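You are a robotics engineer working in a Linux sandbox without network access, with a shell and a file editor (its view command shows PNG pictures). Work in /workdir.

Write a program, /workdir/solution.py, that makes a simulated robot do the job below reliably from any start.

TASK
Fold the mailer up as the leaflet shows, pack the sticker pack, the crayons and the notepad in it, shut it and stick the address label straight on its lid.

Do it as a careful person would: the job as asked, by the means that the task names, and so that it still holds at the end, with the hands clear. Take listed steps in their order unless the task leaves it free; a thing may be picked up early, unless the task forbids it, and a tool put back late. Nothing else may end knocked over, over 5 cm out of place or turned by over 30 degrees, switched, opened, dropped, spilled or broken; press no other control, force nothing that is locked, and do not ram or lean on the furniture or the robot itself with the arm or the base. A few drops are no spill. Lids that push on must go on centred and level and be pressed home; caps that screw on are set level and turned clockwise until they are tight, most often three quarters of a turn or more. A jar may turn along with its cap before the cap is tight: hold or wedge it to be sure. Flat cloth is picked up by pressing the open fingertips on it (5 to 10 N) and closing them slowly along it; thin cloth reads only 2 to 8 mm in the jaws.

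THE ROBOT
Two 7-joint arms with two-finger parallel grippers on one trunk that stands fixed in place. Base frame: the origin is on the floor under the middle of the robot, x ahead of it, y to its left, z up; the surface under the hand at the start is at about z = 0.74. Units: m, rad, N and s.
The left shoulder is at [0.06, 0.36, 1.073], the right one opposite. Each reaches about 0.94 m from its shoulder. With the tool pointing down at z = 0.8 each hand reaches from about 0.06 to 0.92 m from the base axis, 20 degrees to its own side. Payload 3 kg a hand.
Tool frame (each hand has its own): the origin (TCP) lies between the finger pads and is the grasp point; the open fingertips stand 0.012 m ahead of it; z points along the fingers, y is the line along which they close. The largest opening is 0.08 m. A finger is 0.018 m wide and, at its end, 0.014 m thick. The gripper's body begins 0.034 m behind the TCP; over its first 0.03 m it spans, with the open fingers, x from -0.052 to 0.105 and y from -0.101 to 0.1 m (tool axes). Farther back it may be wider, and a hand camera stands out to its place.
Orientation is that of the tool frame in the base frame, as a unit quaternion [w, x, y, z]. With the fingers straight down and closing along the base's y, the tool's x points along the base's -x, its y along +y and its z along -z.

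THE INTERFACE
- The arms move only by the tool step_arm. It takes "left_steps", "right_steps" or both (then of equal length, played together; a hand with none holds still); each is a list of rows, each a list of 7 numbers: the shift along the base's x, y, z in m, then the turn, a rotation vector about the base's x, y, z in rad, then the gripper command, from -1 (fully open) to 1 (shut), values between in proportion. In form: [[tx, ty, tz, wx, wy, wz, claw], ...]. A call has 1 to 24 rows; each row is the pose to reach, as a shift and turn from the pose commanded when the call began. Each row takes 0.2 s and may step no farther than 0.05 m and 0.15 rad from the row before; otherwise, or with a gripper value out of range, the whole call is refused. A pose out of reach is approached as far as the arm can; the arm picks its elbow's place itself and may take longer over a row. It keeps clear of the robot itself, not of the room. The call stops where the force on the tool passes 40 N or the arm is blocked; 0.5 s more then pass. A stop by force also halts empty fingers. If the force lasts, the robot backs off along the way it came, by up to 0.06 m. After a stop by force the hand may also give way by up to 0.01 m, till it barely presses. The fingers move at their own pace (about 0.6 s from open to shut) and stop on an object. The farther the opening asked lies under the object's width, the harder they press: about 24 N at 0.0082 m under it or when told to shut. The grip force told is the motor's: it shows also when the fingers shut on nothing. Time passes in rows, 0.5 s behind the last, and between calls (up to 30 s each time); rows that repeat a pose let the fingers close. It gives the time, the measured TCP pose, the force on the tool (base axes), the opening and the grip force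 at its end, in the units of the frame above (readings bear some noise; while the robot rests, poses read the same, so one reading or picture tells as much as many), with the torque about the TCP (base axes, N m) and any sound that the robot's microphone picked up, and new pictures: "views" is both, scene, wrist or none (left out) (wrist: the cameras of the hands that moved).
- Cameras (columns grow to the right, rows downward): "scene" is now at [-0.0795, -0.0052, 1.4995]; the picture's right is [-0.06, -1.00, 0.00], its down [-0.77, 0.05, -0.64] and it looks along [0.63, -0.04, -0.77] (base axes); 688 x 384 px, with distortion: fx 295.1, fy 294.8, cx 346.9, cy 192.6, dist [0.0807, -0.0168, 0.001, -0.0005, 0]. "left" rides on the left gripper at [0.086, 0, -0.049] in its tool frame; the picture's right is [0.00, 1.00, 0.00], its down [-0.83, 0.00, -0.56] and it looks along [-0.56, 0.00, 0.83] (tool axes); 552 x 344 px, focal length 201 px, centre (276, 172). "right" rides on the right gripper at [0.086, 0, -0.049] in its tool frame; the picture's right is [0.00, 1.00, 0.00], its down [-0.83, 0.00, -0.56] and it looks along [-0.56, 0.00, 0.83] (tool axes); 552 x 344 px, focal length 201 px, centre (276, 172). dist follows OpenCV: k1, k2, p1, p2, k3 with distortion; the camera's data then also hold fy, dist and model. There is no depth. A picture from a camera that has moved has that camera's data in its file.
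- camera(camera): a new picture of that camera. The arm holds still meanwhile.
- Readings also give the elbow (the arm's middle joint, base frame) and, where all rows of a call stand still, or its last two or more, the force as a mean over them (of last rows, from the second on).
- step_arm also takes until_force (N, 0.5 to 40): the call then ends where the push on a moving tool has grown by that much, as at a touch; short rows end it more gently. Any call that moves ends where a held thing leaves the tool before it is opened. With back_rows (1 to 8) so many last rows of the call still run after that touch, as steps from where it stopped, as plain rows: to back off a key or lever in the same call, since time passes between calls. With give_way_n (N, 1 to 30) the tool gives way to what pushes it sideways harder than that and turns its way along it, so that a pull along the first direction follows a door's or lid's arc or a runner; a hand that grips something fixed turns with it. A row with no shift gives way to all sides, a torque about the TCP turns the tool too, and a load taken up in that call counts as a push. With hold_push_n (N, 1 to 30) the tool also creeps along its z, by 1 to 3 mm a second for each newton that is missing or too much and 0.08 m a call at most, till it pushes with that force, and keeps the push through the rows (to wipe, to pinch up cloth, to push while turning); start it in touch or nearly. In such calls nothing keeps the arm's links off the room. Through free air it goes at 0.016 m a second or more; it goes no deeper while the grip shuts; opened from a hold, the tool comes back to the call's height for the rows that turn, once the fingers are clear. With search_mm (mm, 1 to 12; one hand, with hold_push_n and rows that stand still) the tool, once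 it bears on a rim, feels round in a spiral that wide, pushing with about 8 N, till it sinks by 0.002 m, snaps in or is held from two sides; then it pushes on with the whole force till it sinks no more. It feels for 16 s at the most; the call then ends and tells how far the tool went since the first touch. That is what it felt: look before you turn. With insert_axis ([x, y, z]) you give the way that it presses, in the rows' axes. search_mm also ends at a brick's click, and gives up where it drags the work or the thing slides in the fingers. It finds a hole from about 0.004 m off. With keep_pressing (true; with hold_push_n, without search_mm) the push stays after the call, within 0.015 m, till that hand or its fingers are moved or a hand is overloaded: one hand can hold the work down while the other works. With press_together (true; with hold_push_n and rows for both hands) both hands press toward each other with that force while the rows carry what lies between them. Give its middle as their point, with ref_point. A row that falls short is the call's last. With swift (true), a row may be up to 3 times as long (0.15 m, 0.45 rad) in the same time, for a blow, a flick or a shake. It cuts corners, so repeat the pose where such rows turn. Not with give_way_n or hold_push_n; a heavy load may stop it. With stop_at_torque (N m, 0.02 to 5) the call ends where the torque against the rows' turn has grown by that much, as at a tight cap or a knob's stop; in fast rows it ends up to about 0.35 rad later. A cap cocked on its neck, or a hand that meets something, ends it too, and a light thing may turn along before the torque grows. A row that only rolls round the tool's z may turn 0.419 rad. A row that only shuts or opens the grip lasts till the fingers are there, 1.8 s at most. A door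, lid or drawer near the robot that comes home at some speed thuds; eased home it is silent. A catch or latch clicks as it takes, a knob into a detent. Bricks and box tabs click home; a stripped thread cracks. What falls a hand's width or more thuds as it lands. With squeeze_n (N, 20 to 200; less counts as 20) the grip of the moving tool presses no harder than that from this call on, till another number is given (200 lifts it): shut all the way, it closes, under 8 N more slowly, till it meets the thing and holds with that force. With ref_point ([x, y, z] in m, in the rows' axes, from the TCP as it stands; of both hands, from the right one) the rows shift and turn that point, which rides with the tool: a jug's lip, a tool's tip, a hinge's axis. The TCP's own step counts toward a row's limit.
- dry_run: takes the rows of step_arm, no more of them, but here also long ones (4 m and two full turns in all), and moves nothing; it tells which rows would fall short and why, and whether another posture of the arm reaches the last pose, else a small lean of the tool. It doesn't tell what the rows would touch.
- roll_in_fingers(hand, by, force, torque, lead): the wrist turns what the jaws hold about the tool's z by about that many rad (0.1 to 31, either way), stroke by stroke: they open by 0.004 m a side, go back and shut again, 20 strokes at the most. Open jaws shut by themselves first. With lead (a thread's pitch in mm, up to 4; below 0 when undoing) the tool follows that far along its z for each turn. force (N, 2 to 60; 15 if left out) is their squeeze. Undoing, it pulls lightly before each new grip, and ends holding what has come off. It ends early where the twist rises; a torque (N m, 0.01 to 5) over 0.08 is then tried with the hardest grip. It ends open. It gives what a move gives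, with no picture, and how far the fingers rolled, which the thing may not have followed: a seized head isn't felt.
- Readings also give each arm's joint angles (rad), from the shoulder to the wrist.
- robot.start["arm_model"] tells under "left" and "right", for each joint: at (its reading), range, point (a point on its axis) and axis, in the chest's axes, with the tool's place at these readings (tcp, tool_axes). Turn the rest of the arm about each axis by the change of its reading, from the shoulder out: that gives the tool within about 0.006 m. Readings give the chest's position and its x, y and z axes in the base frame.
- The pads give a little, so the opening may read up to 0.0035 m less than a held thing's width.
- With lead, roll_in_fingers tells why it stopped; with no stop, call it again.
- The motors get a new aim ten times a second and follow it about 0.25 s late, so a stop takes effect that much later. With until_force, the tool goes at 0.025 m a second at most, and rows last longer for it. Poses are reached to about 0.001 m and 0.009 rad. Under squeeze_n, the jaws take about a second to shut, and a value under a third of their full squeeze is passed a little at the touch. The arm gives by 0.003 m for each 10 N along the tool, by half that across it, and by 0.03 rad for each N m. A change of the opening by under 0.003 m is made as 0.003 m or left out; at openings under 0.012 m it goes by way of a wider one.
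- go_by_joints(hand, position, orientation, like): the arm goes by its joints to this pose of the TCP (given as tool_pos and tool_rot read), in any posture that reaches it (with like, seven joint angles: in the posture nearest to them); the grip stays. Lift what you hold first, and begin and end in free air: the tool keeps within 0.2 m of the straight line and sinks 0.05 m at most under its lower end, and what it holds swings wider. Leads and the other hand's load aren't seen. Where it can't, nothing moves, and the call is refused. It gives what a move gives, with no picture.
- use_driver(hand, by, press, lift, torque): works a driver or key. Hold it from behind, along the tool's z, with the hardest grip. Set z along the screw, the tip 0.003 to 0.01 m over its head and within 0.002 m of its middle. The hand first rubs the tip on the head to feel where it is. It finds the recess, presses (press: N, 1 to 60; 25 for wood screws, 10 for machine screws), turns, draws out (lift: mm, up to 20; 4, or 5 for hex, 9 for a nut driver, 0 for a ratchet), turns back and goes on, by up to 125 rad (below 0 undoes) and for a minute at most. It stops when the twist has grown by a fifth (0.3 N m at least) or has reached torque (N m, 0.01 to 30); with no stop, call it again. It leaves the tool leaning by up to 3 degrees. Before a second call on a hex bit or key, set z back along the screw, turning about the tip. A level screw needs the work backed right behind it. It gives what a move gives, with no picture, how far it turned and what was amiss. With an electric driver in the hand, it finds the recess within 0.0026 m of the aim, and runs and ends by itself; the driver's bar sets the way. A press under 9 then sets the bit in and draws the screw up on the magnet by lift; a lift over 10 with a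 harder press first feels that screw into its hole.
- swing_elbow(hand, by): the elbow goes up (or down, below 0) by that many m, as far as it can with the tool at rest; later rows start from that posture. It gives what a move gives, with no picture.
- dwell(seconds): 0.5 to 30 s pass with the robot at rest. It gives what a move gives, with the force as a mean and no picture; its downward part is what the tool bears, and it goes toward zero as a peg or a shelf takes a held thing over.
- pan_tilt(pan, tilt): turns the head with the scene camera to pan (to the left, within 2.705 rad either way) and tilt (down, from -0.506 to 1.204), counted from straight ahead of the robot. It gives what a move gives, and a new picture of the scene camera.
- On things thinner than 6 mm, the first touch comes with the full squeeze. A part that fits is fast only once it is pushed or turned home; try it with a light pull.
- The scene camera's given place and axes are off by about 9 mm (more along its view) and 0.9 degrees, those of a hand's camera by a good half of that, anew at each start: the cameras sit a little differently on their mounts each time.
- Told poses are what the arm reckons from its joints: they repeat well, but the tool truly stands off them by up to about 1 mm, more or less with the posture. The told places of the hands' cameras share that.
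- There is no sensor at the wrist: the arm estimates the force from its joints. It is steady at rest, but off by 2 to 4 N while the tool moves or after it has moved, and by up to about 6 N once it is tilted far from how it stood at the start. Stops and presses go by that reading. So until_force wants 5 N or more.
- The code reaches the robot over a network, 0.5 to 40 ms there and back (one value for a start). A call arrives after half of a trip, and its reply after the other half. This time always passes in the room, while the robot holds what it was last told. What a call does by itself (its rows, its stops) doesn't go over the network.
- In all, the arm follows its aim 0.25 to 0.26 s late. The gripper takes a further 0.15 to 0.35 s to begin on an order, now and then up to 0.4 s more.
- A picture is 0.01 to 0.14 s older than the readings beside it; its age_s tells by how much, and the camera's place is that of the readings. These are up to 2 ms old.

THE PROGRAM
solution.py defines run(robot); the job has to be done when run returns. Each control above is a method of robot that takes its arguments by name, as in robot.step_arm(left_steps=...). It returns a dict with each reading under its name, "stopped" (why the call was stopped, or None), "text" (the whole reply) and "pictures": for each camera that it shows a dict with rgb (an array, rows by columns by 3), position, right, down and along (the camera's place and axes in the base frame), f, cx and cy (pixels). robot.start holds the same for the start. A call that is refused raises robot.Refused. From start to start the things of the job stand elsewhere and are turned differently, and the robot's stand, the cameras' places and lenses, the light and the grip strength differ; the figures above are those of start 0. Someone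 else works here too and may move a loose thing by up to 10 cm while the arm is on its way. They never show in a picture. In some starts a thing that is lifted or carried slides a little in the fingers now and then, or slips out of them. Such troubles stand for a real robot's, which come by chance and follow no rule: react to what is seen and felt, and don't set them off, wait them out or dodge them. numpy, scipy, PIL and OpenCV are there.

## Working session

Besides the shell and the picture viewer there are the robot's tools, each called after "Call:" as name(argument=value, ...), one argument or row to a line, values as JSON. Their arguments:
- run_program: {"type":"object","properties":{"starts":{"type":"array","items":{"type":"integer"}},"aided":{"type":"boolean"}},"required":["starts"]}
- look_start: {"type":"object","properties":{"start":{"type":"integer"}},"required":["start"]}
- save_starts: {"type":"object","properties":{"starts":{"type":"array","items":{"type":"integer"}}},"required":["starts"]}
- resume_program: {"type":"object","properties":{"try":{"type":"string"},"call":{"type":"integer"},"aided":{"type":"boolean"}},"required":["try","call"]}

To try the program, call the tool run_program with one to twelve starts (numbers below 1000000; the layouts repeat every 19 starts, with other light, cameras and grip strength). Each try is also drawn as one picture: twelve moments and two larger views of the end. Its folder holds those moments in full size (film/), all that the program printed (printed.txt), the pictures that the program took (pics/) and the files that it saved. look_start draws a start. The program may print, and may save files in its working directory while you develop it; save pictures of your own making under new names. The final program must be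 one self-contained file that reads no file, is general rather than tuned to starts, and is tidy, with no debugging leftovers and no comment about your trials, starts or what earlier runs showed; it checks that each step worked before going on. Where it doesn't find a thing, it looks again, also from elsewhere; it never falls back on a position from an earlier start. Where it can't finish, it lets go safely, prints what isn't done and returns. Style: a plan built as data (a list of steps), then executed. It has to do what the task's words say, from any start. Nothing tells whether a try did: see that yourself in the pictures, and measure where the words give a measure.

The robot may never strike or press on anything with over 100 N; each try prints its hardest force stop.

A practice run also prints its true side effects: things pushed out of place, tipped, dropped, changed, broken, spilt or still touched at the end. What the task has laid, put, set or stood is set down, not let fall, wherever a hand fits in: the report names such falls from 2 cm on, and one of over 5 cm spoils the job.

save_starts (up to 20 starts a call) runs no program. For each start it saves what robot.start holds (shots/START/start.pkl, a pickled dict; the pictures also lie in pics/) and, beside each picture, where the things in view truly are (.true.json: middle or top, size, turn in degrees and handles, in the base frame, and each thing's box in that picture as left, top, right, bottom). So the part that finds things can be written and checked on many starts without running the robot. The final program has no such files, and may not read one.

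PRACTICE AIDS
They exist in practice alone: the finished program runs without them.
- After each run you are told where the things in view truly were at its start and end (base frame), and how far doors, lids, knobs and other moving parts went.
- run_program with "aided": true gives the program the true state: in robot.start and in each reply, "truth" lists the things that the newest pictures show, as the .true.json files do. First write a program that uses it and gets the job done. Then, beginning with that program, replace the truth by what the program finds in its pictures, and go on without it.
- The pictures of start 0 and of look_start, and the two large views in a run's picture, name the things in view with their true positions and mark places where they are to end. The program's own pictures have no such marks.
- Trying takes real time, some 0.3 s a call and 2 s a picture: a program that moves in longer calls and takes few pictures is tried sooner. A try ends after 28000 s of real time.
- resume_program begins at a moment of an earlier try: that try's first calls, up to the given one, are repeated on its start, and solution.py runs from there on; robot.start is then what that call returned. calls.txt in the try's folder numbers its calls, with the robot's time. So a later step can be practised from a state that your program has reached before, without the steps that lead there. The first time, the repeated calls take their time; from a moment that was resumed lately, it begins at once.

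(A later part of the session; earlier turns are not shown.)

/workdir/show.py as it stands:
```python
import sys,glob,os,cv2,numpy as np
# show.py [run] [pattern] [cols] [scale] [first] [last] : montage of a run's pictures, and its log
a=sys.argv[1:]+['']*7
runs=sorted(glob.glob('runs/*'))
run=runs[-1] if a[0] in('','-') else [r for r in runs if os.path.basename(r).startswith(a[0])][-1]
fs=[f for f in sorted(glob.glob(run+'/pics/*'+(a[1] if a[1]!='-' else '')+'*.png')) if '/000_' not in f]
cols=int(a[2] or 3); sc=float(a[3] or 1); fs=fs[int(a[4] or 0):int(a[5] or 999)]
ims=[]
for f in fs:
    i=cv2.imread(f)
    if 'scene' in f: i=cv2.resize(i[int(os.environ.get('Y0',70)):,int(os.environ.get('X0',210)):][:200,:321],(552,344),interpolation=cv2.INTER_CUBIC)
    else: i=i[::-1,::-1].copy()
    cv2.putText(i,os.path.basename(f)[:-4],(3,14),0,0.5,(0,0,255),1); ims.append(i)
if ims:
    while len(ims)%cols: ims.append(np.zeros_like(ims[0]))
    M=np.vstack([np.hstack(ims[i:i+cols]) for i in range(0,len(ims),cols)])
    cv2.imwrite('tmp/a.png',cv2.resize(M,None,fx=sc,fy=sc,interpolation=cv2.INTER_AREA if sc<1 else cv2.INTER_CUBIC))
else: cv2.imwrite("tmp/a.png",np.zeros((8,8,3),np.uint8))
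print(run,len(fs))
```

```bash
cd /workdir && ls && cat tmp/p.py && cat build.sh rr.sh && cat src/a_core.py
```

```text
__pycache__
build.sh
dev.py
edge_probe.py
harness.py
model.py
offline.py
pics
rr.sh
runs
shots
show.py
solution.py
src
start0
tmp
tools_montage.py
viz.py
class J(Aided,Folder): pass
def run(robot):
    j=J(robot); j.begin(robot,0); a=j.arms; j.quiet=True; j.joints=('right',)
    j.mailer=F=Frame([.531,-.439,.815],-89); j.cams=('right',); j.watch=('address label','label feeder')
    a.go('right',F.pose((0,70,60),attitude(BEHIND))); j.note('top')
    a.go('right',F.pose((0,40,25),attitude(BEHIND),80)); j.note('top')
    a.go('right',F.pose((-20,0,45),attitude(180),80)); j.note('side')
    a.go('right',F.pose((-100,-20,10),attitude(180,28,180),80)); j.note('side')
    a.go('right',F.pose((-100,-20,-25),attitude(180,28,180),80)); j.note('side')
#!/bin/bash
# build.sh probe.py : sources + harness + a practice run()
cd /workdir; cat src/a_core.py src/b_model.py $(ls src/c_*.py 2>/dev/null) src/d_*.py harness.py $1 > solution.py; python3 -m py_compile solution.py
#!/bin/bash
# rr.sh pattern cols scale logskip
cd /workdir; python3 show.py - "${1:--}" ${2:-3} ${3:-0.8} ${5:-0} ${6:-999}; tail -n +${4:-1} $(ls -d runs/* | tail -1)/log.txt; date +%T
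"""Fold a mailer from its flat blank, pack it, shut it and label it."""
from collections import namedtuple

import cv2
import numpy as np
from scipy.spatial.transform import Rotation

HANDS = ("left", "right")
OTHER = {"left": "right", "right": "left"}
SIDE = {"left": -1, "right": 1}
UP = np.array([0.0, 0.0, 1.0])
FINGERTIP = 12.0            # mm ahead of the TCP
WIDEST = 80.0               # mm between the open pads
GIVE = 0.3                  # mm that an arm yields for each newton
TWIST_FROM = {"left": -250.0, "right": -110.0}   # where each wrist's full turn begins, degrees
ELBOW_ROOM = {"left": 0.44, "right": 0.5}        # m that an elbow may stand out to its side
ELBOW_SWING = 15.0          # degrees that an elbow may swing in toward the other arm

Pose = namedtuple("Pose", "place axes gap")


class Trouble(Exception):
    """A step did not come out as it should."""


# ---------------------------------------------------------------- geometry

def turn(axis, degrees):
    axis = np.asarray(axis, float)
    return Rotation.from_rotvec(axis / np.linalg.norm(axis) * np.radians(degrees)).as_matrix()


def heading(degrees):
    return np.array([np.cos(np.radians(degrees)), np.sin(np.radians(degrees)), 0.0])


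def wrap(degrees, period=360.0):
    return (degrees + period / 2) % period - period / 2


def angle_between(axes_a, axes_b):
    return np.linalg.norm(Rotation.from_matrix(axes_b @ axes_a.T).as_rotvec())


def attitude(camera, lean=0.0, toward=0.0):
    """Tool axes: fingers down, camera to the given side, then the hand leant over by `lean`."""
    return turn(heading(toward + 90), lean) @ turn(UP, camera) @ np.diag([1.0, -1.0, -1.0])


def tilt_and_twist(hand, axes):
    """Splits tool axes into a lean and a twist that lies in this wrist's range."""
    normal = np.cross(-UP, axes[:, 2])
    size = np.linalg.norm(normal)
    tilt = normal / size * np.arctan2(size, -axes[2, 2]) if size > 1e-9 else np.zeros(3)
    camera = Rotation.from_rotvec(-tilt).apply(axes[:, 0])
    twist = np.degrees(np.arctan2(camera[1], camera[0])) - 180
    return tilt, (twist - TWIST_FROM[hand]) % 360 + TWIST_FROM[hand]


def between(hand, start, end, share):
    """The pose that share of the way from start to end, never through the wrist's dead angle."""
    (tilt_a, twist_a), (tilt_b, twist_b) = (tilt_and_twist(hand, p.axes) for p in (start, end))
    tilt = Rotation.from_rotvec(tilt_a + (tilt_b - tilt_a) * share).as_matrix()
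    return Pose(start.place + (end.place - start.place) * share,
                tilt @ attitude(180 + twist_a + (twist_b - twist_a) * share),
                start.gap + (end.gap - start.gap) * share)


class Frame:
    """Millimetre coordinates on the table. With side -1, X is mirrored: one recipe serves both hands."""

    def __init__(self, origin, yaw, side=1):
        self.origin, self.yaw, self.side = np.array(origin, float), float(yaw), side
        self.axes = turn(UP, yaw) @ np.diag([side, 1.0, 1.0])

    def of(self, hand):
        """The same frame with X running out to that hand's side."""
        return Frame(self.origin, self.yaw, SIDE[hand])

    def world(self, point):
        return self.origin + np.asarray(point, float) @ self.axes.T / 1000

    def local(self, point):
        return (np.asarray(point, float) - self.origin) @ self.axes * 1000

    def pose(self, at, axes, gap=0.0, point=(0.0, 0.0, FINGERTIP)):
        """The pose that brings `point` of the tool (mm, tool axes) to `at`."""
        place = self.world(np.asarray(at, float) - axes @ np.asarray(point, float))
        return Pose(place, self.axes @ axes @ np.diag([1.0, self.side, 1.0]), float(gap))


def raised(pose, millimetres):
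    return pose._replace(place=pose.place + UP * millimetres / 1000)


def opened(pose, gap):
    return pose._replace(gap=float(gap))


def leading_corner(axes, direction, gap=0.0):
    """The point of the fingertips (tool axes) that lies farthest in a direction."""
    along = np.asarray(direction, float) @ axes
    soft = np.clip(along[:2] / 0.25, -1, 1)
    return np.array([9.0 * soft[0], (14.0 + gap / 2) * soft[1], FINGERTIP])


# ---------------------------------------------------------------- arms

class Chain:
    """An arm's joints, for choosing where its elbow stands."""

    def __init__(self, hand, model):
        self.side = SIDE[hand]
        self.at, self.range, self.points, self.axes = (np.array(model[k]) for k in ("at", "range", "point", "axis"))

    def links(self, joints):
        """A point on each joint's axis, and the axes."""
        points, axes = self.points.copy(), self.axes.copy()
        for k, change in enumerate(joints - self.at):
            rotation = turn(axes[k], np.degrees(change)).T
            points[k:], axes[k:] = (points[k:] - points[k]) @ rotation + points[k], axes[k:] @ rotation
        return points, axes

    def swing(self, joints):
        """How many degrees the elbow stands outward of its highest place."""
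        shoulder, elbow, wrist = self.links(joints)[0][[1, 3, 5]]
        outward = np.cross(wrist - shoulder, UP)
        upward = np.cross(outward, wrist - shoulder) / np.linalg.norm(wrist - shoulder)
        return np.degrees(np.arctan2(self.side * (elbow - shoulder) @ outward, (elbow - shoulder) @ upward))

    def swung(self, joints, swing, steps=40):
        """Joint angles that leave the hand in place and bring the elbow toward that swing."""
        for _ in range(steps):
            points, axes = self.links(joints)
            idle = 0.025 * np.linalg.svd(np.vstack([axes.T, np.cross(points, axes).T]))[2][-1]
            best = min((joints, joints + idle, joints - idle), key=lambda q: abs(self.swing(q) - swing))
            if best is joints or np.any((best < self.range[:, 0] + 0.03) | (best > self.range[:, 1] - 0.03)):
                break
            joints = best
        return joints


class Arms:
    """Moves the hands through lists of poses and keeps the latest readings."""

    def __init__(self, robot):
        self.robot, self.reply = robot, robot.start
        self.aim = {hand: self.measured(hand) for hand in HANDS}
        self.chains = {hand: Chain(hand, robot.start["arm_model"][hand]) for hand in HANDS}

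    def measured(self, hand):
        axes = Rotation.from_quat(np.roll(self.reply[hand + "_tool_rot"], -1)).as_matrix()
        return Pose(np.array(self.reply[hand + "_tool_pos"]), axes, min(self.opening(hand), WIDEST))

    def opening(self, hand):
        return max(0.0, 1000 * self.reply[hand + "_opening"])

    def force(self, hand):
        return np.array(self.reply[hand + "_wrist_force"])

    def tip(self, hand):
        pose = self.measured(hand)
        return pose.place + pose.axes[:, 2] * FINGERTIP / 1000

    def take_measured(self, hand):
        self.aim[hand] = opened(self.measured(hand), self.aim[hand].gap)

    def _rows(self, routes, pace, swing):
        rows = {hand: [self.aim[hand]] for hand in routes}
        for leg in range(max(map(len, routes.values()))):
            ends = {hand: (rows[hand][-1], route[min(leg, len(route) - 1)]) for hand, route in routes.items()}
            count = 1
            for hand, (start, end) in ends.items():
                samples = [between(hand, start, end, share).axes for share in np.linspace(0, 1, 9)]
                angle = 8 * max(angle_between(a, b) for a, b in zip(samples, samples[1:]))
                length = 1000 * np.linalg.norm(end.place - start.place)
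                count = max(count, int(np.ceil(max(length / pace, angle / swing) - 1e-6)))
            for hand, (start, end) in ends.items():
                rows[hand] += [between(hand, start, end, (k + 1) / count) for k in range(count)]
        return {hand: poses[1:] for hand, poses in rows.items()}

    def move(self, routes, pace=40.0, swing=0.13, rest=0, may_stop=False, **options):
        """Plays each hand's list of poses, at most `pace` mm a row. Tells whether it ran to the end."""
        rows = self._rows(routes, pace, swing)
        rows = {hand: poses + poses[-1:] * rest for hand, poses in rows.items()}
        while any(rows.values()):
            count = min(self._rows_in_call(hand, poses) for hand, poses in rows.items())
            part = {hand: poses[:count] for hand, poses in rows.items()}
            rows = {hand: poses[count:] for hand, poses in rows.items()}
            steps = {hand + "_steps": [self._step(hand, pose) for pose in poses] for hand, poses in part.items()}
            self.reply = self.robot.step_arm(**steps, **options)
            self.aim.update({hand: poses[-1] for hand, poses in part.items()})
            if self.reply["stopped"]:
                for hand in HANDS:
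                    self.take_measured(hand)
                if may_stop:
                    return False
                raise Trouble("a move was stopped: " + self.reply["stopped"])
            for hand in part:
                if np.linalg.norm(self.measured(hand).place - self.aim[hand].place) > 0.02:
                    self.take_measured(hand)
                    raise Trouble(f"the {hand} hand fell short of its aim")
                strayed = self.chains[hand].swing(np.array(self.reply[hand + "_joint angles"])) < -ELBOW_SWING
                if strayed or abs(self.reply[hand + "_elbow"][1]) > ELBOW_ROOM[hand]:
                    self.reply = self.robot.swing_elbow(hand=hand, by=0.1)
        return True

    def _rows_in_call(self, hand, poses):
        """An elbow wanders as the hand turns, so a call ends once the hand has turned some way."""
        turned = [angle_between(self.aim[hand].axes, pose.axes) for pose in poses[:24]]
        return next((k for k, angle in enumerate(turned) if angle > max(0.45, turned[0])), len(turned))

    def _step(self, hand, pose):
        aim = self.aim[hand]
        rotation = Rotation.from_matrix(pose.axes @ aim.axes.T).as_rotvec()
        return [float(v) for v in (*(pose.place - aim.place), *rotation, np.clip(1 - 2 * pose.gap / WIDEST, -1, 1))]

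    def go(self, hand, *poses, **options):
        return self.move({hand: list(poses)}, **options)

    def grip(self, hand, gap, **options):
        """Opens or shuts the fingers where they stand and gives the opening that they reach."""
        self.go(hand, opened(self.aim[hand], gap), rest=2, **options)
        return self.opening(hand)

    def take_posture(self, hand, joints):
        """Brings the arm into the posture nearest to `joints`; the hand ends where it is."""
        aim = self.aim[hand]
        orientation = np.roll(Rotation.from_matrix(aim.axes).as_quat(), 1)
        self.reply = self.robot.go_by_joints(hand=hand, position=aim.place.tolist(),
                                             orientation=orientation.tolist(), like=list(joints))

    def set_elbow(self, hand, swing):
        """Swings the elbow that many degrees outward of its highest place, with the hand at rest in free air."""
        chain = self.chains[hand]
        for _ in range(5):
            joints = np.array(self.reply[hand + "_joint angles"])
            wanted = chain.swung(joints, swing)
            if abs(chain.swing(joints) - swing) < 4 or np.abs(wanted - joints).max() < 0.03:
                return
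            try:
                self.take_posture(hand, wanted)
            except self.robot.Refused:
                return

    def wait(self, seconds):
        while seconds > 0:
            self.reply = self.robot.dwell(seconds=float(np.clip(seconds, 0.5, 30)))
            seconds -= 30
```

```bash
cd /workdir && cat src/b_model.py src/d_ops.py harness.py
```

```text
# ---------------------------------------------------------------- the blank

CARD = 3.0
Panel = namedtuple("Panel", "parent pivot outward outline")


def _flap(parent, pivot, outward, half_outline):
    """A flap that is symmetric about its middle; the outline is given as (along the crease, outward)."""
    outline = half_outline + [(-a, b) for a, b in reversed(half_outline)]
    across = heading(outward - 90)[:2]
    return Panel(parent, np.array(pivot), outward,
                 np.array([pivot + a * across + b * heading(outward)[:2] for a, b in outline]))


def _blank():
    """The panels in the blank's frame: X to the right, Y toward the lid, origin in the middle of the base."""
    panels = {
        "base": Panel(None, np.zeros(2), 0, np.array([(98.3, -59), (98.3, 59), (-98.3, 59), (-98.3, -59)])),
        "front wall": _flap("base", (0, -59.0), -90, [(94.8, 0), (94.8, 58)]),
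        "back wall": _flap("base", (0, 59.0), 90, [(94.8, 0), (94.8, 58.1)]),
        "lid": _flap("back wall", (0, 117.1), 90, [(87, 0), (87, 114.6)]),
        "tuck flap": _flap("lid", (0, 231.7), 90, [(82, 0), (82, 35), (70, 51)]),
    }
    ear = [(94.8, 62), (147, 62), (150, 65), (150, 99), (126, 112), (94.8, 115)]
    wing = [(87, 118), (100, 124), (115, 139), (128, 157), (136, 172), (136, 207), (87, 230)]
    for hand, s in SIDE.items():
        out = 90 - 90 * s
        panels.update({
            hand + " front ear": Panel("front wall", np.array([94.8 * s, -88]), out, np.array(ear) * (s, -1)),
            hand + " back ear": Panel("back wall", np.array([94.8 * s, 88]), out, np.array(ear) * (s, 1)),
            hand + " lid wing": Panel("lid", np.array([87.0 * s, 170]), out, np.array(wing) * (s, 1)),
            hand + " outer wall": _flap("base", (98.3 * s, 0), out, [(56, 0), (56, 58.1)]),
            hand + " wall top": _flap(hand + " outer wall", (156.4 * s, 0), out, [(56, 0), (56, 6.7)]),
            hand + " inner wall": _flap(hand + " wall top", (163.1 * s, 0), out, [(54, 0), (54, 56)]),
        })
    return panels


PANELS = _blank()


def fold(angles):
    """For each panel the rotation and shift that take its flat coordinates to the folded ones."""
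    placed = {}
    for name, panel in PANELS.items():
        if panel.parent is None:
            placed[name] = (np.eye(3), np.zeros(3))
            continue
        pivot = np.array([*panel.pivot, CARD / 2])
        own = turn(heading(panel.outward - 90), angles.get(name, 0.0))
        axes, shift = placed[panel.parent]
        placed[name] = (axes @ own, shift + axes @ (pivot - own @ pivot))
    return placed


# ---------------------------------------------------------------- folding

INWARD, AHEAD, OUTWARD, BEHIND = 180.0, 90.0, 0.0, 270.0     # bearings in a hand's own frame
ELBOWS_UP = (0.08, -0.32, 0.0, 2.79, 0.0, 0.67, 0.08)
ELBOWS_OUT = (1.19, -0.73, -1.19, 2.72, -0.86, 0.95, 0.71)
GX, GL, EAR, RL, UPTO = 80, 0, 170, 0, 75
SET_TIME = 25.0             # s that a crease is held over-bent, so that it stays folded


def span(start, end, step):
    return np.linspace(start, end, int(np.ceil(abs(end - start) / step)) + 1)


class Folder:
    """The hand movements of the job. `self.mailer` is the frame of the blank's base."""

    def __init__(self, robot):
        self.arms = Arms(robot)
        self.mailer = None
        self.bends = {}
        self.edge = None

    def parked(self, hand):
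        return Frame((0.43, -0.33 * SIDE[hand], self.mailer.origin[2]), -90).pose((0, 0, 190), attitude(BEHIND))

    def park(self, *hands):
        self.arms.move({hand: [self.parked(hand)] for hand in hands or HANDS})

    def set_elbows(self, joints):
        for hand in HANDS:
            self.arms.take_posture(hand, joints)

    def press(self, hand, pose, newtons):
        """Sets the fingers down on the card at `pose` and leans on it."""
        self.arms.go(hand, raised(pose, 5))
        self.arms.go(hand, raised(pose, -GIVE * newtons), pace=4, rest=1)

    # -- sliding the flat blank

    def slide_blank(self, goal, reach=120.0):
        """One stroke of both hands, pressed on the blank, toward the goal frame."""
        arms, start = self.arms, self.mailer
        angle = np.clip(wrap(goal.yaw - start.yaw), -60, 60)
        bearing = start.yaw
        def fingers(hand, share, height):
            frame = Frame(start.origin + (goal.origin - start.origin) * share, bearing + angle * share).of(hand)
            return frame.pose((reach, 0, height), attitude(OUTWARD, 12, OUTWARD))
        arms.move({hand: [fingers(hand, 0, 70), fingers(hand, 0, 9)] for hand in HANDS})
        arms.move({hand: [fingers(hand, 0, 1)] for hand in HANDS}, pace=3, rest=1)
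        arms.move({hand: [fingers(hand, share, 1) for share in span(0, 1, 0.125)] for hand in HANDS}, pace=5)
        arms.move({hand: [fingers(hand, 1, 70)] for hand in HANDS})

    # -- the back wall

    def lid_shelf(self, hand, angle, aside=0.0):
        """The pose of an open hand whose lower finger carries the tuck flap, with the back wall bent by `angle`."""
        along = np.array([0, np.cos(np.radians(angle)), np.sin(np.radians(angle))])
        at = np.array([58 + aside, 59, -20]) + 205 * along
        return self.mailer.of(hand).pose(at, attitude(BEHIND, 48, OUTWARD), WIDEST, (0, -WIDEST / 2, FINGERTIP))

    def lid_pusher(self, hand, angle, aside=0.0, gap=0.0):
        """The pose of a finger behind the lid, with the back wall bent by `angle`."""
        radius = np.interp(angle, [90, 135], [200, 120])
        axes = attitude(BEHIND, np.interp(angle, [90, 135], [42, 22]), np.interp(angle, [80, 125], [0, 90]))
        along, normal = (np.array([0, np.cos(a), np.sin(a)]) for a in np.radians([angle, angle + 90]))
        at = np.array([np.interp(angle, [80, 115], [58, 0]) + aside, 59, 1.5]) + radius * along - (1.5 + gap) * normal
        return self.mailer.of(hand).pose(at, axes, point=leading_corner(axes, normal))

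    def hold_side_down(self, hand):
        holder = self.mailer.of(hand).pose((188, 0, CARD), attitude(OUTWARD), gap=70)
        self.arms.go(hand, raised(holder, 110))
        self.press(hand, holder, 16)

    def start_back_wall(self, hand):
        arms, helper = self.arms, OTHER[hand]
        frame = self.mailer.of(helper)
        tipper = frame.pose((20, -113, 0), attitude(BEHIND))
        beside = self.lid_shelf(hand, 17, 38)
        arms.move({helper: [raised(tipper, 70), raised(tipper, 9)], hand: [raised(beside, 70), beside]})
        arms.go(helper, raised(tipper, -4.0), pace=3, rest=2)
        self.note("seesaw")
        arms.go(hand, self.lid_shelf(hand, 17), pace=12)
        arms.go(helper, raised(tipper, 20), pace=5)
        on_base = frame.pose((20, -25, CARD), attitude(BEHIND))
        arms.go(helper, raised(on_base, 40))
        self.note("hooked")
        self.press(helper, on_base, 15)
        arms.go(hand, *[self.lid_shelf(hand, a) for a in span(17, 60, 8)], pace=20, rest=2)
        self.note("stage 1")
        arms.go(hand, *[self.lid_shelf(hand, a) for a in span(60, 21, 8)], self.lid_shelf(hand, 21, 100), pace=20)
        arms.move({hand: [raised(self.lid_shelf(hand, 21, 100), 90), self.parked(hand)],
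                   helper: [raised(on_base, 90), self.parked(helper)]})

    def raise_back_wall(self, hand):
        arms, rest = self.arms, self.bends["back wall"]
        beside = self.lid_pusher(hand, rest, 60, 24)
        arms.go(hand, raised(beside, 70), beside)
        arms.go(hand, self.lid_pusher(hand, rest, 0, 24), pace=12)
        arms.go(hand, *[self.lid_pusher(hand, a) for a in span(rest, 154, 6)], pace=20)
        self.note("deep")
        arms.wait(SET_TIME)
        self.note("held")
        arms.go(hand, *[self.lid_pusher(hand, a) for a in span(154, 82, 6)], pace=25)
        arms.go(hand, self.lid_pusher(hand, 82, 120), self.parked(hand))

    # -- the front wall

    def wall_pusher(self, hand, angle, gap=0.0):
        """The pose of a finger under the front wall, bent by `angle`."""
        along, normal = (np.array([0, -np.cos(a), np.sin(a)]) for a in np.radians([angle, angle + 90]))
        axes = attitude(AHEAD, np.interp(angle, [0, 20], [30, 43]), BEHIND)
        at = np.array([35, -58, 1.5]) - (1.5 + gap) * normal
        at += 58 * along + 10 * axes[:, 2] if angle < 45 else 46 * along
        return self.mailer.of(hand).pose(at, axes, point=leading_corner(axes, normal))

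    def raise_front_wall(self, hand):
        arms, helper = self.arms, OTHER[hand]
        holder = self.mailer.of(helper).pose((25, 15, CARD), attitude(BEHIND, 42, AHEAD), point=(-9, 0, FINGERTIP))
        under = self.wall_pusher(hand, -1, 2)
        before = under._replace(place=under.place - self.mailer.axes[:, 1] * 0.012)
        arms.move({hand: [raised(before, 70), before, under], helper: [raised(holder, 100), raised(holder, 30)]})
        self.press(helper, holder, 24)
        arms.go(hand, *[self.wall_pusher(hand, a) for a in span(0, 143, 10)], pace=12)
        self.note("deep")
        arms.wait(SET_TIME)
        self.note("held")
        arms.go(hand, *[self.wall_pusher(hand, a, 2) for a in span(143, 70, 10)], pace=20)
        arms.move({hand: [raised(self.wall_pusher(hand, 70, 10), 70), self.parked(hand)],
                   helper: [raised(holder, 120), self.parked(helper)]})

    # -- the sides

    def wall_grip(self, hand, frame=None, lift=0.0, gap=0.0, aside=0.0):
        """The pose of a hand that holds the front wall, with the mailer standing at `frame`."""
        return (frame or self.mailer).of(hand).pose((GX + aside, -59, 46 + lift), attitude(OUTWARD, GL, OUTWARD), gap, (0, 0, 0))

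    def take_front_wall(self, hand):
        arms = self.arms
        around = self.wall_grip(hand, gap=50)
        before = around._replace(place=around.place - self.mailer.axes[:, 1] * 0.012)
        aside = before._replace(place=before.place + self.mailer.of(hand).axes[:, 0] * 0.09)
        arms.go(hand, raised(aside, 50), raised(before, 50), around)
        if not 1.0 < arms.grip(hand, 0) < 8.0:
            raise Trouble("the front wall is not between the fingers")

    def carry(self, hand, goal):
        self.arms.go(hand, self.wall_grip(hand, lift=2), self.wall_grip(hand, goal, 2), self.wall_grip(hand, goal, -3), pace=12, swing=0.05)
        self.mailer = goal

    def let_go(self, hand):
        self.arms.go(hand, self.wall_grip(hand))
        self.arms.grip(hand, 40)
        self.arms.go(hand, self.wall_grip(hand, lift=80, gap=40))

    def front_ear_pusher(self, hand, angle, slack=0.0):
        """The pose of a finger behind the front ear, bent by `angle`."""
        axes, normal = attitude(np.interp(angle, [40, 100], [-55, -75]), 8, -30), heading(angle + 90)
        at = (94.8, -59, 36) + np.interp(angle, [0, 60], [50, 42]) * heading(angle) - (CARD / 2 + slack) * normal
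        return self.mailer.of(hand).pose(at, axes, point=leading_corner(axes, normal))

    def back_ear_pusher(self, hand, angle, slack=0.0):
        """The pose of a hand astride the back ear, bent by `angle`; it keeps in front of the lid."""
        camera, toward, gap = (np.interp(angle, [10, 40, 55, 70, 125, 150], values) for values in
                               ([12, -3, -35, -62, -85, -88], [12, 0, -18, -38, -45, -55], [70, 48, 34, 30, 30, 4]))
        axes, normal = attitude(camera, np.interp(angle, [110, 150], [30, 24]), toward), heading(-angle - 90)
        at = (94.8, 60, 28) + np.interp(angle, [30, 85, 128], [46, 33, 50]) * heading(-angle) - (CARD / 2 + slack) * normal
        return self.mailer.of(hand).pose(at, axes, gap, (leading_corner(axes, normal)[0], -gap / 2, FINGERTIP))

    def fold_front_ear(self, hand):
        arms, pusher = self.arms, self.front_ear_pusher
        arms.go(hand, raised(pusher(hand, 0, 14), 70), pusher(hand, 0, 14))
        arms.go(hand, *[pusher(hand, a) for a in span(0, 150, 15)], pace=12, rest=3)
        self.note("ear")
        arms.go(hand, *[pusher(hand, a, 3) for a in span(150, 75, 15)], pusher(hand, 68, 15), raised(pusher(hand, 68, 15), 50), pace=20)

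    def fold_back_ear(self, hand):
        arms, pusher = self.arms, self.back_ear_pusher
        astride = pusher(hand, 0, 14)
        aside = astride._replace(place=astride.place + self.mailer.of(hand).axes[:, 0] * 0.045)
        arms.go(hand, raised(aside, 25), aside, astride)
        arms.go(hand, *[pusher(hand, a) for a in span(0, EAR, 12)], pace=12, rest=3)
        self.note("ear")
        clear = pusher(hand, 78, 10)
        arms.go(hand, *[pusher(hand, a, 3) for a in span(EAR, 85, 15)], clear, clear._replace(place=clear.place - 0.05 * clear.axes[:, 2]), pace=20)

    def side_shelf(self, hand, tip, lean=42.0, gap=WIDEST, along=-42.0):
        """The pose of an open hand, leaning outward, with the outer finger's tip at `tip` (X, height)."""
        return self.mailer.of(hand).pose((tip[0], along, tip[1]), attitude(BEHIND, lean, OUTWARD), gap, (0, -gap / 2, FINGERTIP))

    def side_pusher(self, hand, angle):
        """The pose of the outer finger just above the outer wall, bent by `angle`."""
        tip = (98.3, 0) + 58 * heading(angle)[:2] + 27 * heading(angle + 36)[:2]
        return self.side_shelf(hand, tip, *(np.interp(angle, [25, 85], v) for v in ([42, 22], [WIDEST, 55], [-30, -5])))

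    def roller(self, hand, pad, height, gap):
        """The pose with the inner finger's pad at X = `pad` and its tip at that height."""
        axes = attitude(BEHIND, RL, OUTWARD)
        return self.mailer.of(hand).pose((pad, -6, height), axes, gap, (0, gap / 2, FINGERTIP))

    def raise_side(self, hand):
        arms, helper = self.arms, OTHER[hand]
        aside = self.side_shelf(hand, (240, 14))
        arms.go(hand, raised(aside, 60))
        arms.move({hand: [aside], helper: [self.wall_grip(helper, lift=40)]}, pace=12, rest=1)
        arms.go(hand, self.side_shelf(hand, (206, 14)), pace=8)
        arms.move({helper: [self.wall_grip(helper, lift=-3)], hand: [self.side_shelf(hand, (197, 27))]}, pace=8)
        arms.go(hand, *[self.side_pusher(hand, a) for a in span(12, UPTO, 8)], pace=10, rest=1)
        self.note("up")
        arms.go(hand, *[self.side_pusher(hand, a) for a in span(UPTO, 28, 8)], pace=20)
        self.note("rest")

    def square_back_wall(self, hand):
        """Pushes the lid from behind, so that the back wall stands as upright as its crease allows."""
        arms = self.arms
        def behind(angle, out):
            at = (out, 59 + 195 * np.cos(np.radians(angle)), 195)
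            return self.mailer.of(hand).pose(at, attitude(BEHIND, 42, OUTWARD), point=(9, 14, FINGERTIP))
        arms.go(hand, opened(raised(arms.aim[hand], 50), 40), behind(95, 165), behind(68, 150), behind(68, 55))
        arms.go(hand, behind(103, 55), pace=12, rest=2)
        self.note("squared")
        arms.go(hand, behind(80, 55), pace=12)
        arms.go(hand, behind(80, 165))
        self.note("left")

    def roll_side(self, hand):
        arms = self.arms
        arms.go(hand, self.roller(hand, 215, 150, 30), self.roller(hand, 210, 68, 30))
        arms.go(hand, *[self.roller(hand, pad, height, 30 if pad > 120 else 65) for pad, height in
                        ((165, 78), (125, 84), (102, 79), (84, 68), (72, 58), (62, 46), (60, 28), (62, 20))], pace=7)
        self.note("roll")
        arms.go(hand, self.roller(hand, 74, 20, 28), self.roller(hand, 84, 20, 17), self.roller(hand, 95, 20, 0), pace=2, rest=3)
        self.note("clamp")
        arms.go(hand, self.roller(hand, 95, 6, 0), pace=2, rest=2)
        self.note("pressed")
        arms.go(hand, self.roller(hand, 95, 18, 0))
        arms.go(hand, self.roller(hand, 80, 20, 30), rest=3)
        arms.go(hand, self.roller(hand, 80, 90, 30))
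        self.note("open")
"""Practice only: logging, truth instead of vision, offline checks."""
import json,glob,sys
class Counting:
    def __init__(s,robot,log): s._r=robot; s.n=0; s._log=log; s.start=robot.start; s.Refused=robot.Refused
    def __getattr__(s,k):
        f=getattr(s._r,k)
        def g(**a):
            r=f(**a); s.n+=1; s._log(k,a,r); return r
        return g
class Aided:
    quiet=False; joints=(); cams=('scene','left','right'); watch=()
    def begin(s,robot,first=0):
        s.logf=open('log.txt','w'); s.arms.robot=Counting(robot,s.logcall); s.arms.robot.n=first; s.T={}; s.absorb(robot.start)
    def log(s,*a): print(*a,file=s.logf,flush=True)
    def state(s,r=None):
        old=s.arms.reply; s.arms.reply=r or old
        f=lambda v:','.join(f'{x:.0f}' for x in v); m=s.mailer or Frame([0,0,.74],-90)
        o=' | '.join(f"{h[0]} {f(m.local(s.arms.tip(h)))} F {f(s.arms.force(h)@m.axes)} o{s.arms.opening(h):.0f} e{100*abs(s.arms.reply[h+'_elbow'][1]):.0f}" for h in HANDS)
        s.arms.reply=old; return o
    def logcall(s,k,a,r):
        t=r.get('text',''); extra=[l for l in t.split('\n') if l.strip() and not l.startswith(('time','left_','right_','chest','head pan','stopped','stops so far')) and 'joints allow' not in l and 'icture' not in l]
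        if k in('camera','dry_run'): return
        s.emax=max(getattr(s,'emax',0),r['left_elbow'][1])
        if s.joints: s.log('     ',s.arms.robot.n,k,round(r['time'],1),*[f"{np.round(r[h+'_joint angles'],1)} {s.arms.chains[h].swing(np.array(r[h+'_joint angles'])):.0f} y{r[h+'_elbow'][1]:.2f}" for h in s.joints])
        if k=='swing_elbow': return
        if extra or r.get('stopped') or not s.quiet: s.log(s.arms.robot.n,f"t={r['time']:.0f}",s.state(r),(r.get('stopped') or '')[:70],' '.join(extra)[:200])
    def absorb(s,r):
        T=r.get('truth') or []
        if isinstance(T,dict): T=T.get('things',T)
        s.seen={t['name']:t for t in T}; s.T.update(s.seen)
    def note(s,tag,cams=None):
        seen={}
        for c in cams or s.cams: s.absorb(s.arms.robot.camera(camera=c)); seen.update(s.seen)
        o=[]
        if 'mailer back wall' not in seen and 'mailer' in seen:
            m=seen['mailer']; F=Frame(m['centre'],m['yaw'])
            for n in ('mailer left back ear','mailer right back ear','mailer lid'):
                if n in seen and 'pivot' in seen[n]:
                    p=F.local(seen[n]['pivot']); o.append(f"bw~{np.degrees(np.arctan2(p[2],p[1]-59)):.0f}")
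        for n,t in seen.items():
            if 'now' in t and abs(t['now'])>1.4: o.append(f"{''.join(w[0] for w in n.split()[1:]).upper()}={t['now']:.0f}")
            elif (n=='mailer' or n in s.watch) and s.mailer: o.append(f"[{n} {np.round(s.mailer.local(t['centre'])).astype(int)} yaw {wrap(t['yaw']-s.mailer.yaw):.0f} tilt {t['tilt']}]" if 'yaw' in t else f"[{n} {np.round(s.mailer.local(t['centre']))}]")
        s.log(f'  #{s.arms.robot.n} {tag}:',' '.join(o),'|',s.state(),f"emax {getattr(s,'emax',0):.2f}"); s.emax=0
    def locate(s,tag='locate'):
        s.note(tag)
        m=s.T['mailer']; s.mailer=Frame([*m['centre'][:2],.74],m['yaw'])
        s.bends={n[7:]:t['now'] for n,t in s.T.items() if 'now' in t}
```

Call:
run_program(
  starts=[0],
  aided=true,
)

```text
start 0: the program ran to its end; ended at 14 s after 17 calls; force stops 0; side effects: none; picture: runs/047_start0/film.png
truly, at the start (base frame, m): mailer middle [0.471, -0.109, 0.741], turned -103.0 degrees; sticker pack middle [0.639, 0.254, 0.752], turned -17.0 degrees; mailer inside top [0.475, -0.11, 0.743], turned -103.0 degrees; crayons middle [0.662, 0.329, 0.753], turned -15.0 degrees; notepad middle [0.616, 0.176, 0.752], turned -18.0 degrees; address label middle [0.531, -0.439, 0.815], turned -89.0 degrees; order tray middle [0.64, 0.255, 0.745], turned -17.0 degrees; mailer left inner wall middle [0.516, 0.078, 0.741], turned to 0.0 degrees (shut 90.0, open 0.0); mailer right wall top middle [0.434, -0.264, 0.741], turned to 0.0 degrees (shut 90.0, open 0.0); mailer right outer wall middle [0.441, -0.233, 0.741], turned to -0.0 degrees (shut 90.0, open 0.0); mailer right back ear middle [0.527, -0.247, 0.741], turned to 0.0 degrees (shut 90.0, open 0.0); mailer right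 inner wall middle [0.426, -0.295, 0.741], turned to 0.0 degrees (shut 90.0, open 0.0); mailer left wall top middle [0.508, 0.047, 0.741], turned to 0.0 degrees (shut 90.0, open 0.0); mailer right front ear middle [0.358, -0.206, 0.741], turned to -0.0 degrees (shut 90.0, open 0.0); mailer right lid wing middle [0.616, -0.255, 0.741], turned to 0.0 degrees (shut 90.0, open 0.0); label feeder middle [0.572, -0.438, 0.777], turned -89.0 degrees
truly, at the end (base frame, m): mailer middle [0.471, -0.109, 0.741], turned -103.0 degrees; sticker pack middle [0.639, 0.254, 0.752], turned -17.0 degrees; mailer inside top [0.475, -0.11, 0.743], turned -103.0 degrees; crayons middle [0.662, 0.329, 0.753], turned -15.0 degrees; notepad middle [0.616, 0.176, 0.752], turned -18.0 degrees; address label middle [0.531, -0.439, 0.815], turned -89.0 degrees; mailer right back ear middle [0.527, -0.247, 0.741], turned to 0.0 degrees (shut 90.0, open 0.0); mailer right inner wall middle [0.426, -0.295, 0.741], turned to 0.0 degrees (shut 90.0, open 0.0); mailer right wall top middle [0.434, -0.264, 0.741], turned to 0.0 degrees (shut 90.0, open 0.0); label feeder middle [0.572, -0.438, 0.777], turned -89.0 degrees; mailer right outer wall middle [0.441, -0.233, 0.741], turned to -0.0 degrees (shut 90.0, open 0.0); mailer right front ear middle [0.358, -0.206, 0.741], turned to -0.0 degrees (shut 90.0, open 0.0); mailer back wall middle [0.557, -0.129, 0.741], turned to -0.0 degrees (shut 90.0, open 0.0); mailer lid middle [0.64, -0.149, 0.741], turned to -0.0 degrees (shut 90.0, open 0.0); order tray middle [0.64, 0.255, 0.745], turned -17.0 degrees; mailer tuck flap middle [0.721, -0.169, 0.741], turned to -0.0 degrees (shut 90.0, open 0.0)
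truly, parts that move: mailer left inner wall turns from 90 (shut) to 0 (open) degrees: 0 at the start, 0 to 0 on the way, 0 at the end; mailer right wall top turns from 90 (shut) to 0 (open) degrees: 0 at the start, 0 to 0 on the way, 0 at the end; mailer right outer wall turns from 90 (shut) to 0 (open) degrees: -0 at the start, -0 to -0 on the way, -0 at the end; mailer right back ear turns from 90 (shut) to 0 (open) degrees: 0 at the start, 0 to 0 on the way, 0 at the end; mailer right inner wall turns from 90 (shut) to 0 (open) degrees: 0 at the start, 0 to 0 on the way, 0 at the end; mailer left wall top turns from 90 (shut) to 0 (open) degrees: 0 at the start, 0 to 0 on the way, 0 at the end; mailer right front ear turns from 90 (shut) to 0 (open) degrees: -0 at the start, -0 to -0 on the way, -0 at the end; mailer right lid wing turns from 90 (shut) to 0 (open) degrees: 0 at the start, 0 to 0 on the way, 0 at the end
```

```bash
cd /workdir && ./rr.sh right 3 0.95; ls runs/047_start0/pics; cat runs/047_start0/pics/*right.true.json 2>/dev/null | head -60
```

```text
runs/047_start0 5
      1 step_arm 1.9 [-0.1  0.3 -0.1  2.2  0.   0.6 -0.2] -1 y-0.38
  #2 top: bw~0 bw~0 [mailer [-331  -54  -74] yaw -14 tilt 0] [address label [0 0 0] yaw 0 tilt 0] [label feeder [  0  41 -38] yaw 0 tilt 0] | l -711,46,158 F -0,-1,2 o80 e35 | r 1,70,60 F 0,0,-0 o0 e38 emax 0.35
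      3 step_arm 3.4 [-0.1  0.3 -0.1  2.3  0.   0.5 -0.2] -1 y-0.38
  #4 top: bw~0 bw~0 [mailer [-331  -54  -74] yaw -14 tilt 0] [address label [0 0 0] yaw 0 tilt 0] [label feeder [  0  41 -38] yaw 0 tilt 0] | l -711,47,158 F 1,-2,1 o80 e35 | r 0,40,25 F 1,1,-1 o79 e38 emax 0.35
      5 step_arm 4.5 [-0.   0.3 -0.1  2.4  0.1  0.5  0.2] -2 y-0.37
      6 step_arm 5.6 [ 0.1  0.2 -0.2  2.4  0.1  0.5  0.5] -2 y-0.37
      7 step_arm 6.7 [ 0.1  0.2 -0.2  2.4  0.1  0.5  0.9] -3 y-0.36
      8 step_arm 7.9 [ 0.2  0.2 -0.3  2.5  0.1  0.5  1.2] -3 y-0.36
      9 step_arm 8.6 [ 0.2  0.2 -0.3  2.5  0.1  0.5  1.4] -2 y-0.36
  #10 side: [mailer [-331  -54  -74] yaw -14 tilt 0] [address label [0 0 0] yaw 0 tilt 0] [label feeder [  0  41 -38] yaw 0 tilt 0] | l -711,47,158 F 1,-2,0 o80 e35 | r -20,0,45 F 2,1,-0 o79 e36 emax 0.35
      11 step_arm 10.1 [ 0.8  0.3 -0.7  2.5 -0.4  0.5  2.1] -9 y-0.30
      12 step_arm 11.6 [ 1.2  0.4 -0.9  2.5 -0.3  0.5  2.1] -19 y-0.23
      13 swing_elbow 12.4 [ 1.2  0.4 -0.9  2.5 -0.3  0.5  2.1] -19 y-0.23
  #14 side: [mailer [-331  -54  -74] yaw -14 tilt 0] [address label [0 0 0] yaw 0 tilt 0] [label feeder [  0  41 -38] yaw 0 tilt 0] | l -711,47,157 F 1,-2,-2 o80 e35 | r -99,-20,9 F 2,3,-3 o79 e23 emax 0.35
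      15 step_arm 13.3 [ 1.1  0.5 -0.9  2.5 -0.1  0.4  2. ] -24 y-0.20
      16 swing_elbow 14.2 [ 1.1  0.5 -0.8  2.5 -0.2  0.4  2.1] -21 y-0.21
  #17 side: [mailer [-331  -54  -74] yaw -14 tilt 0] [address label [0 0 0] yaw 0 tilt 0] [label feeder [  0  41 -38] yaw 0 tilt 0] | l -711,47,158 F 1,-1,-1 o80 e35 | r -99,-20,-25 F 2,1,-1 o79 e21 emax 0.35
14:01:28
000_left.json
000_left.png
000_right.json
000_right.png
000_scene.json
000_scene.png
002_right.json
002_right.png
004_right.json
004_right.png
011_right.json
011_right.png
016_right.json
016_right.png
019_right.json
019_right.png
```

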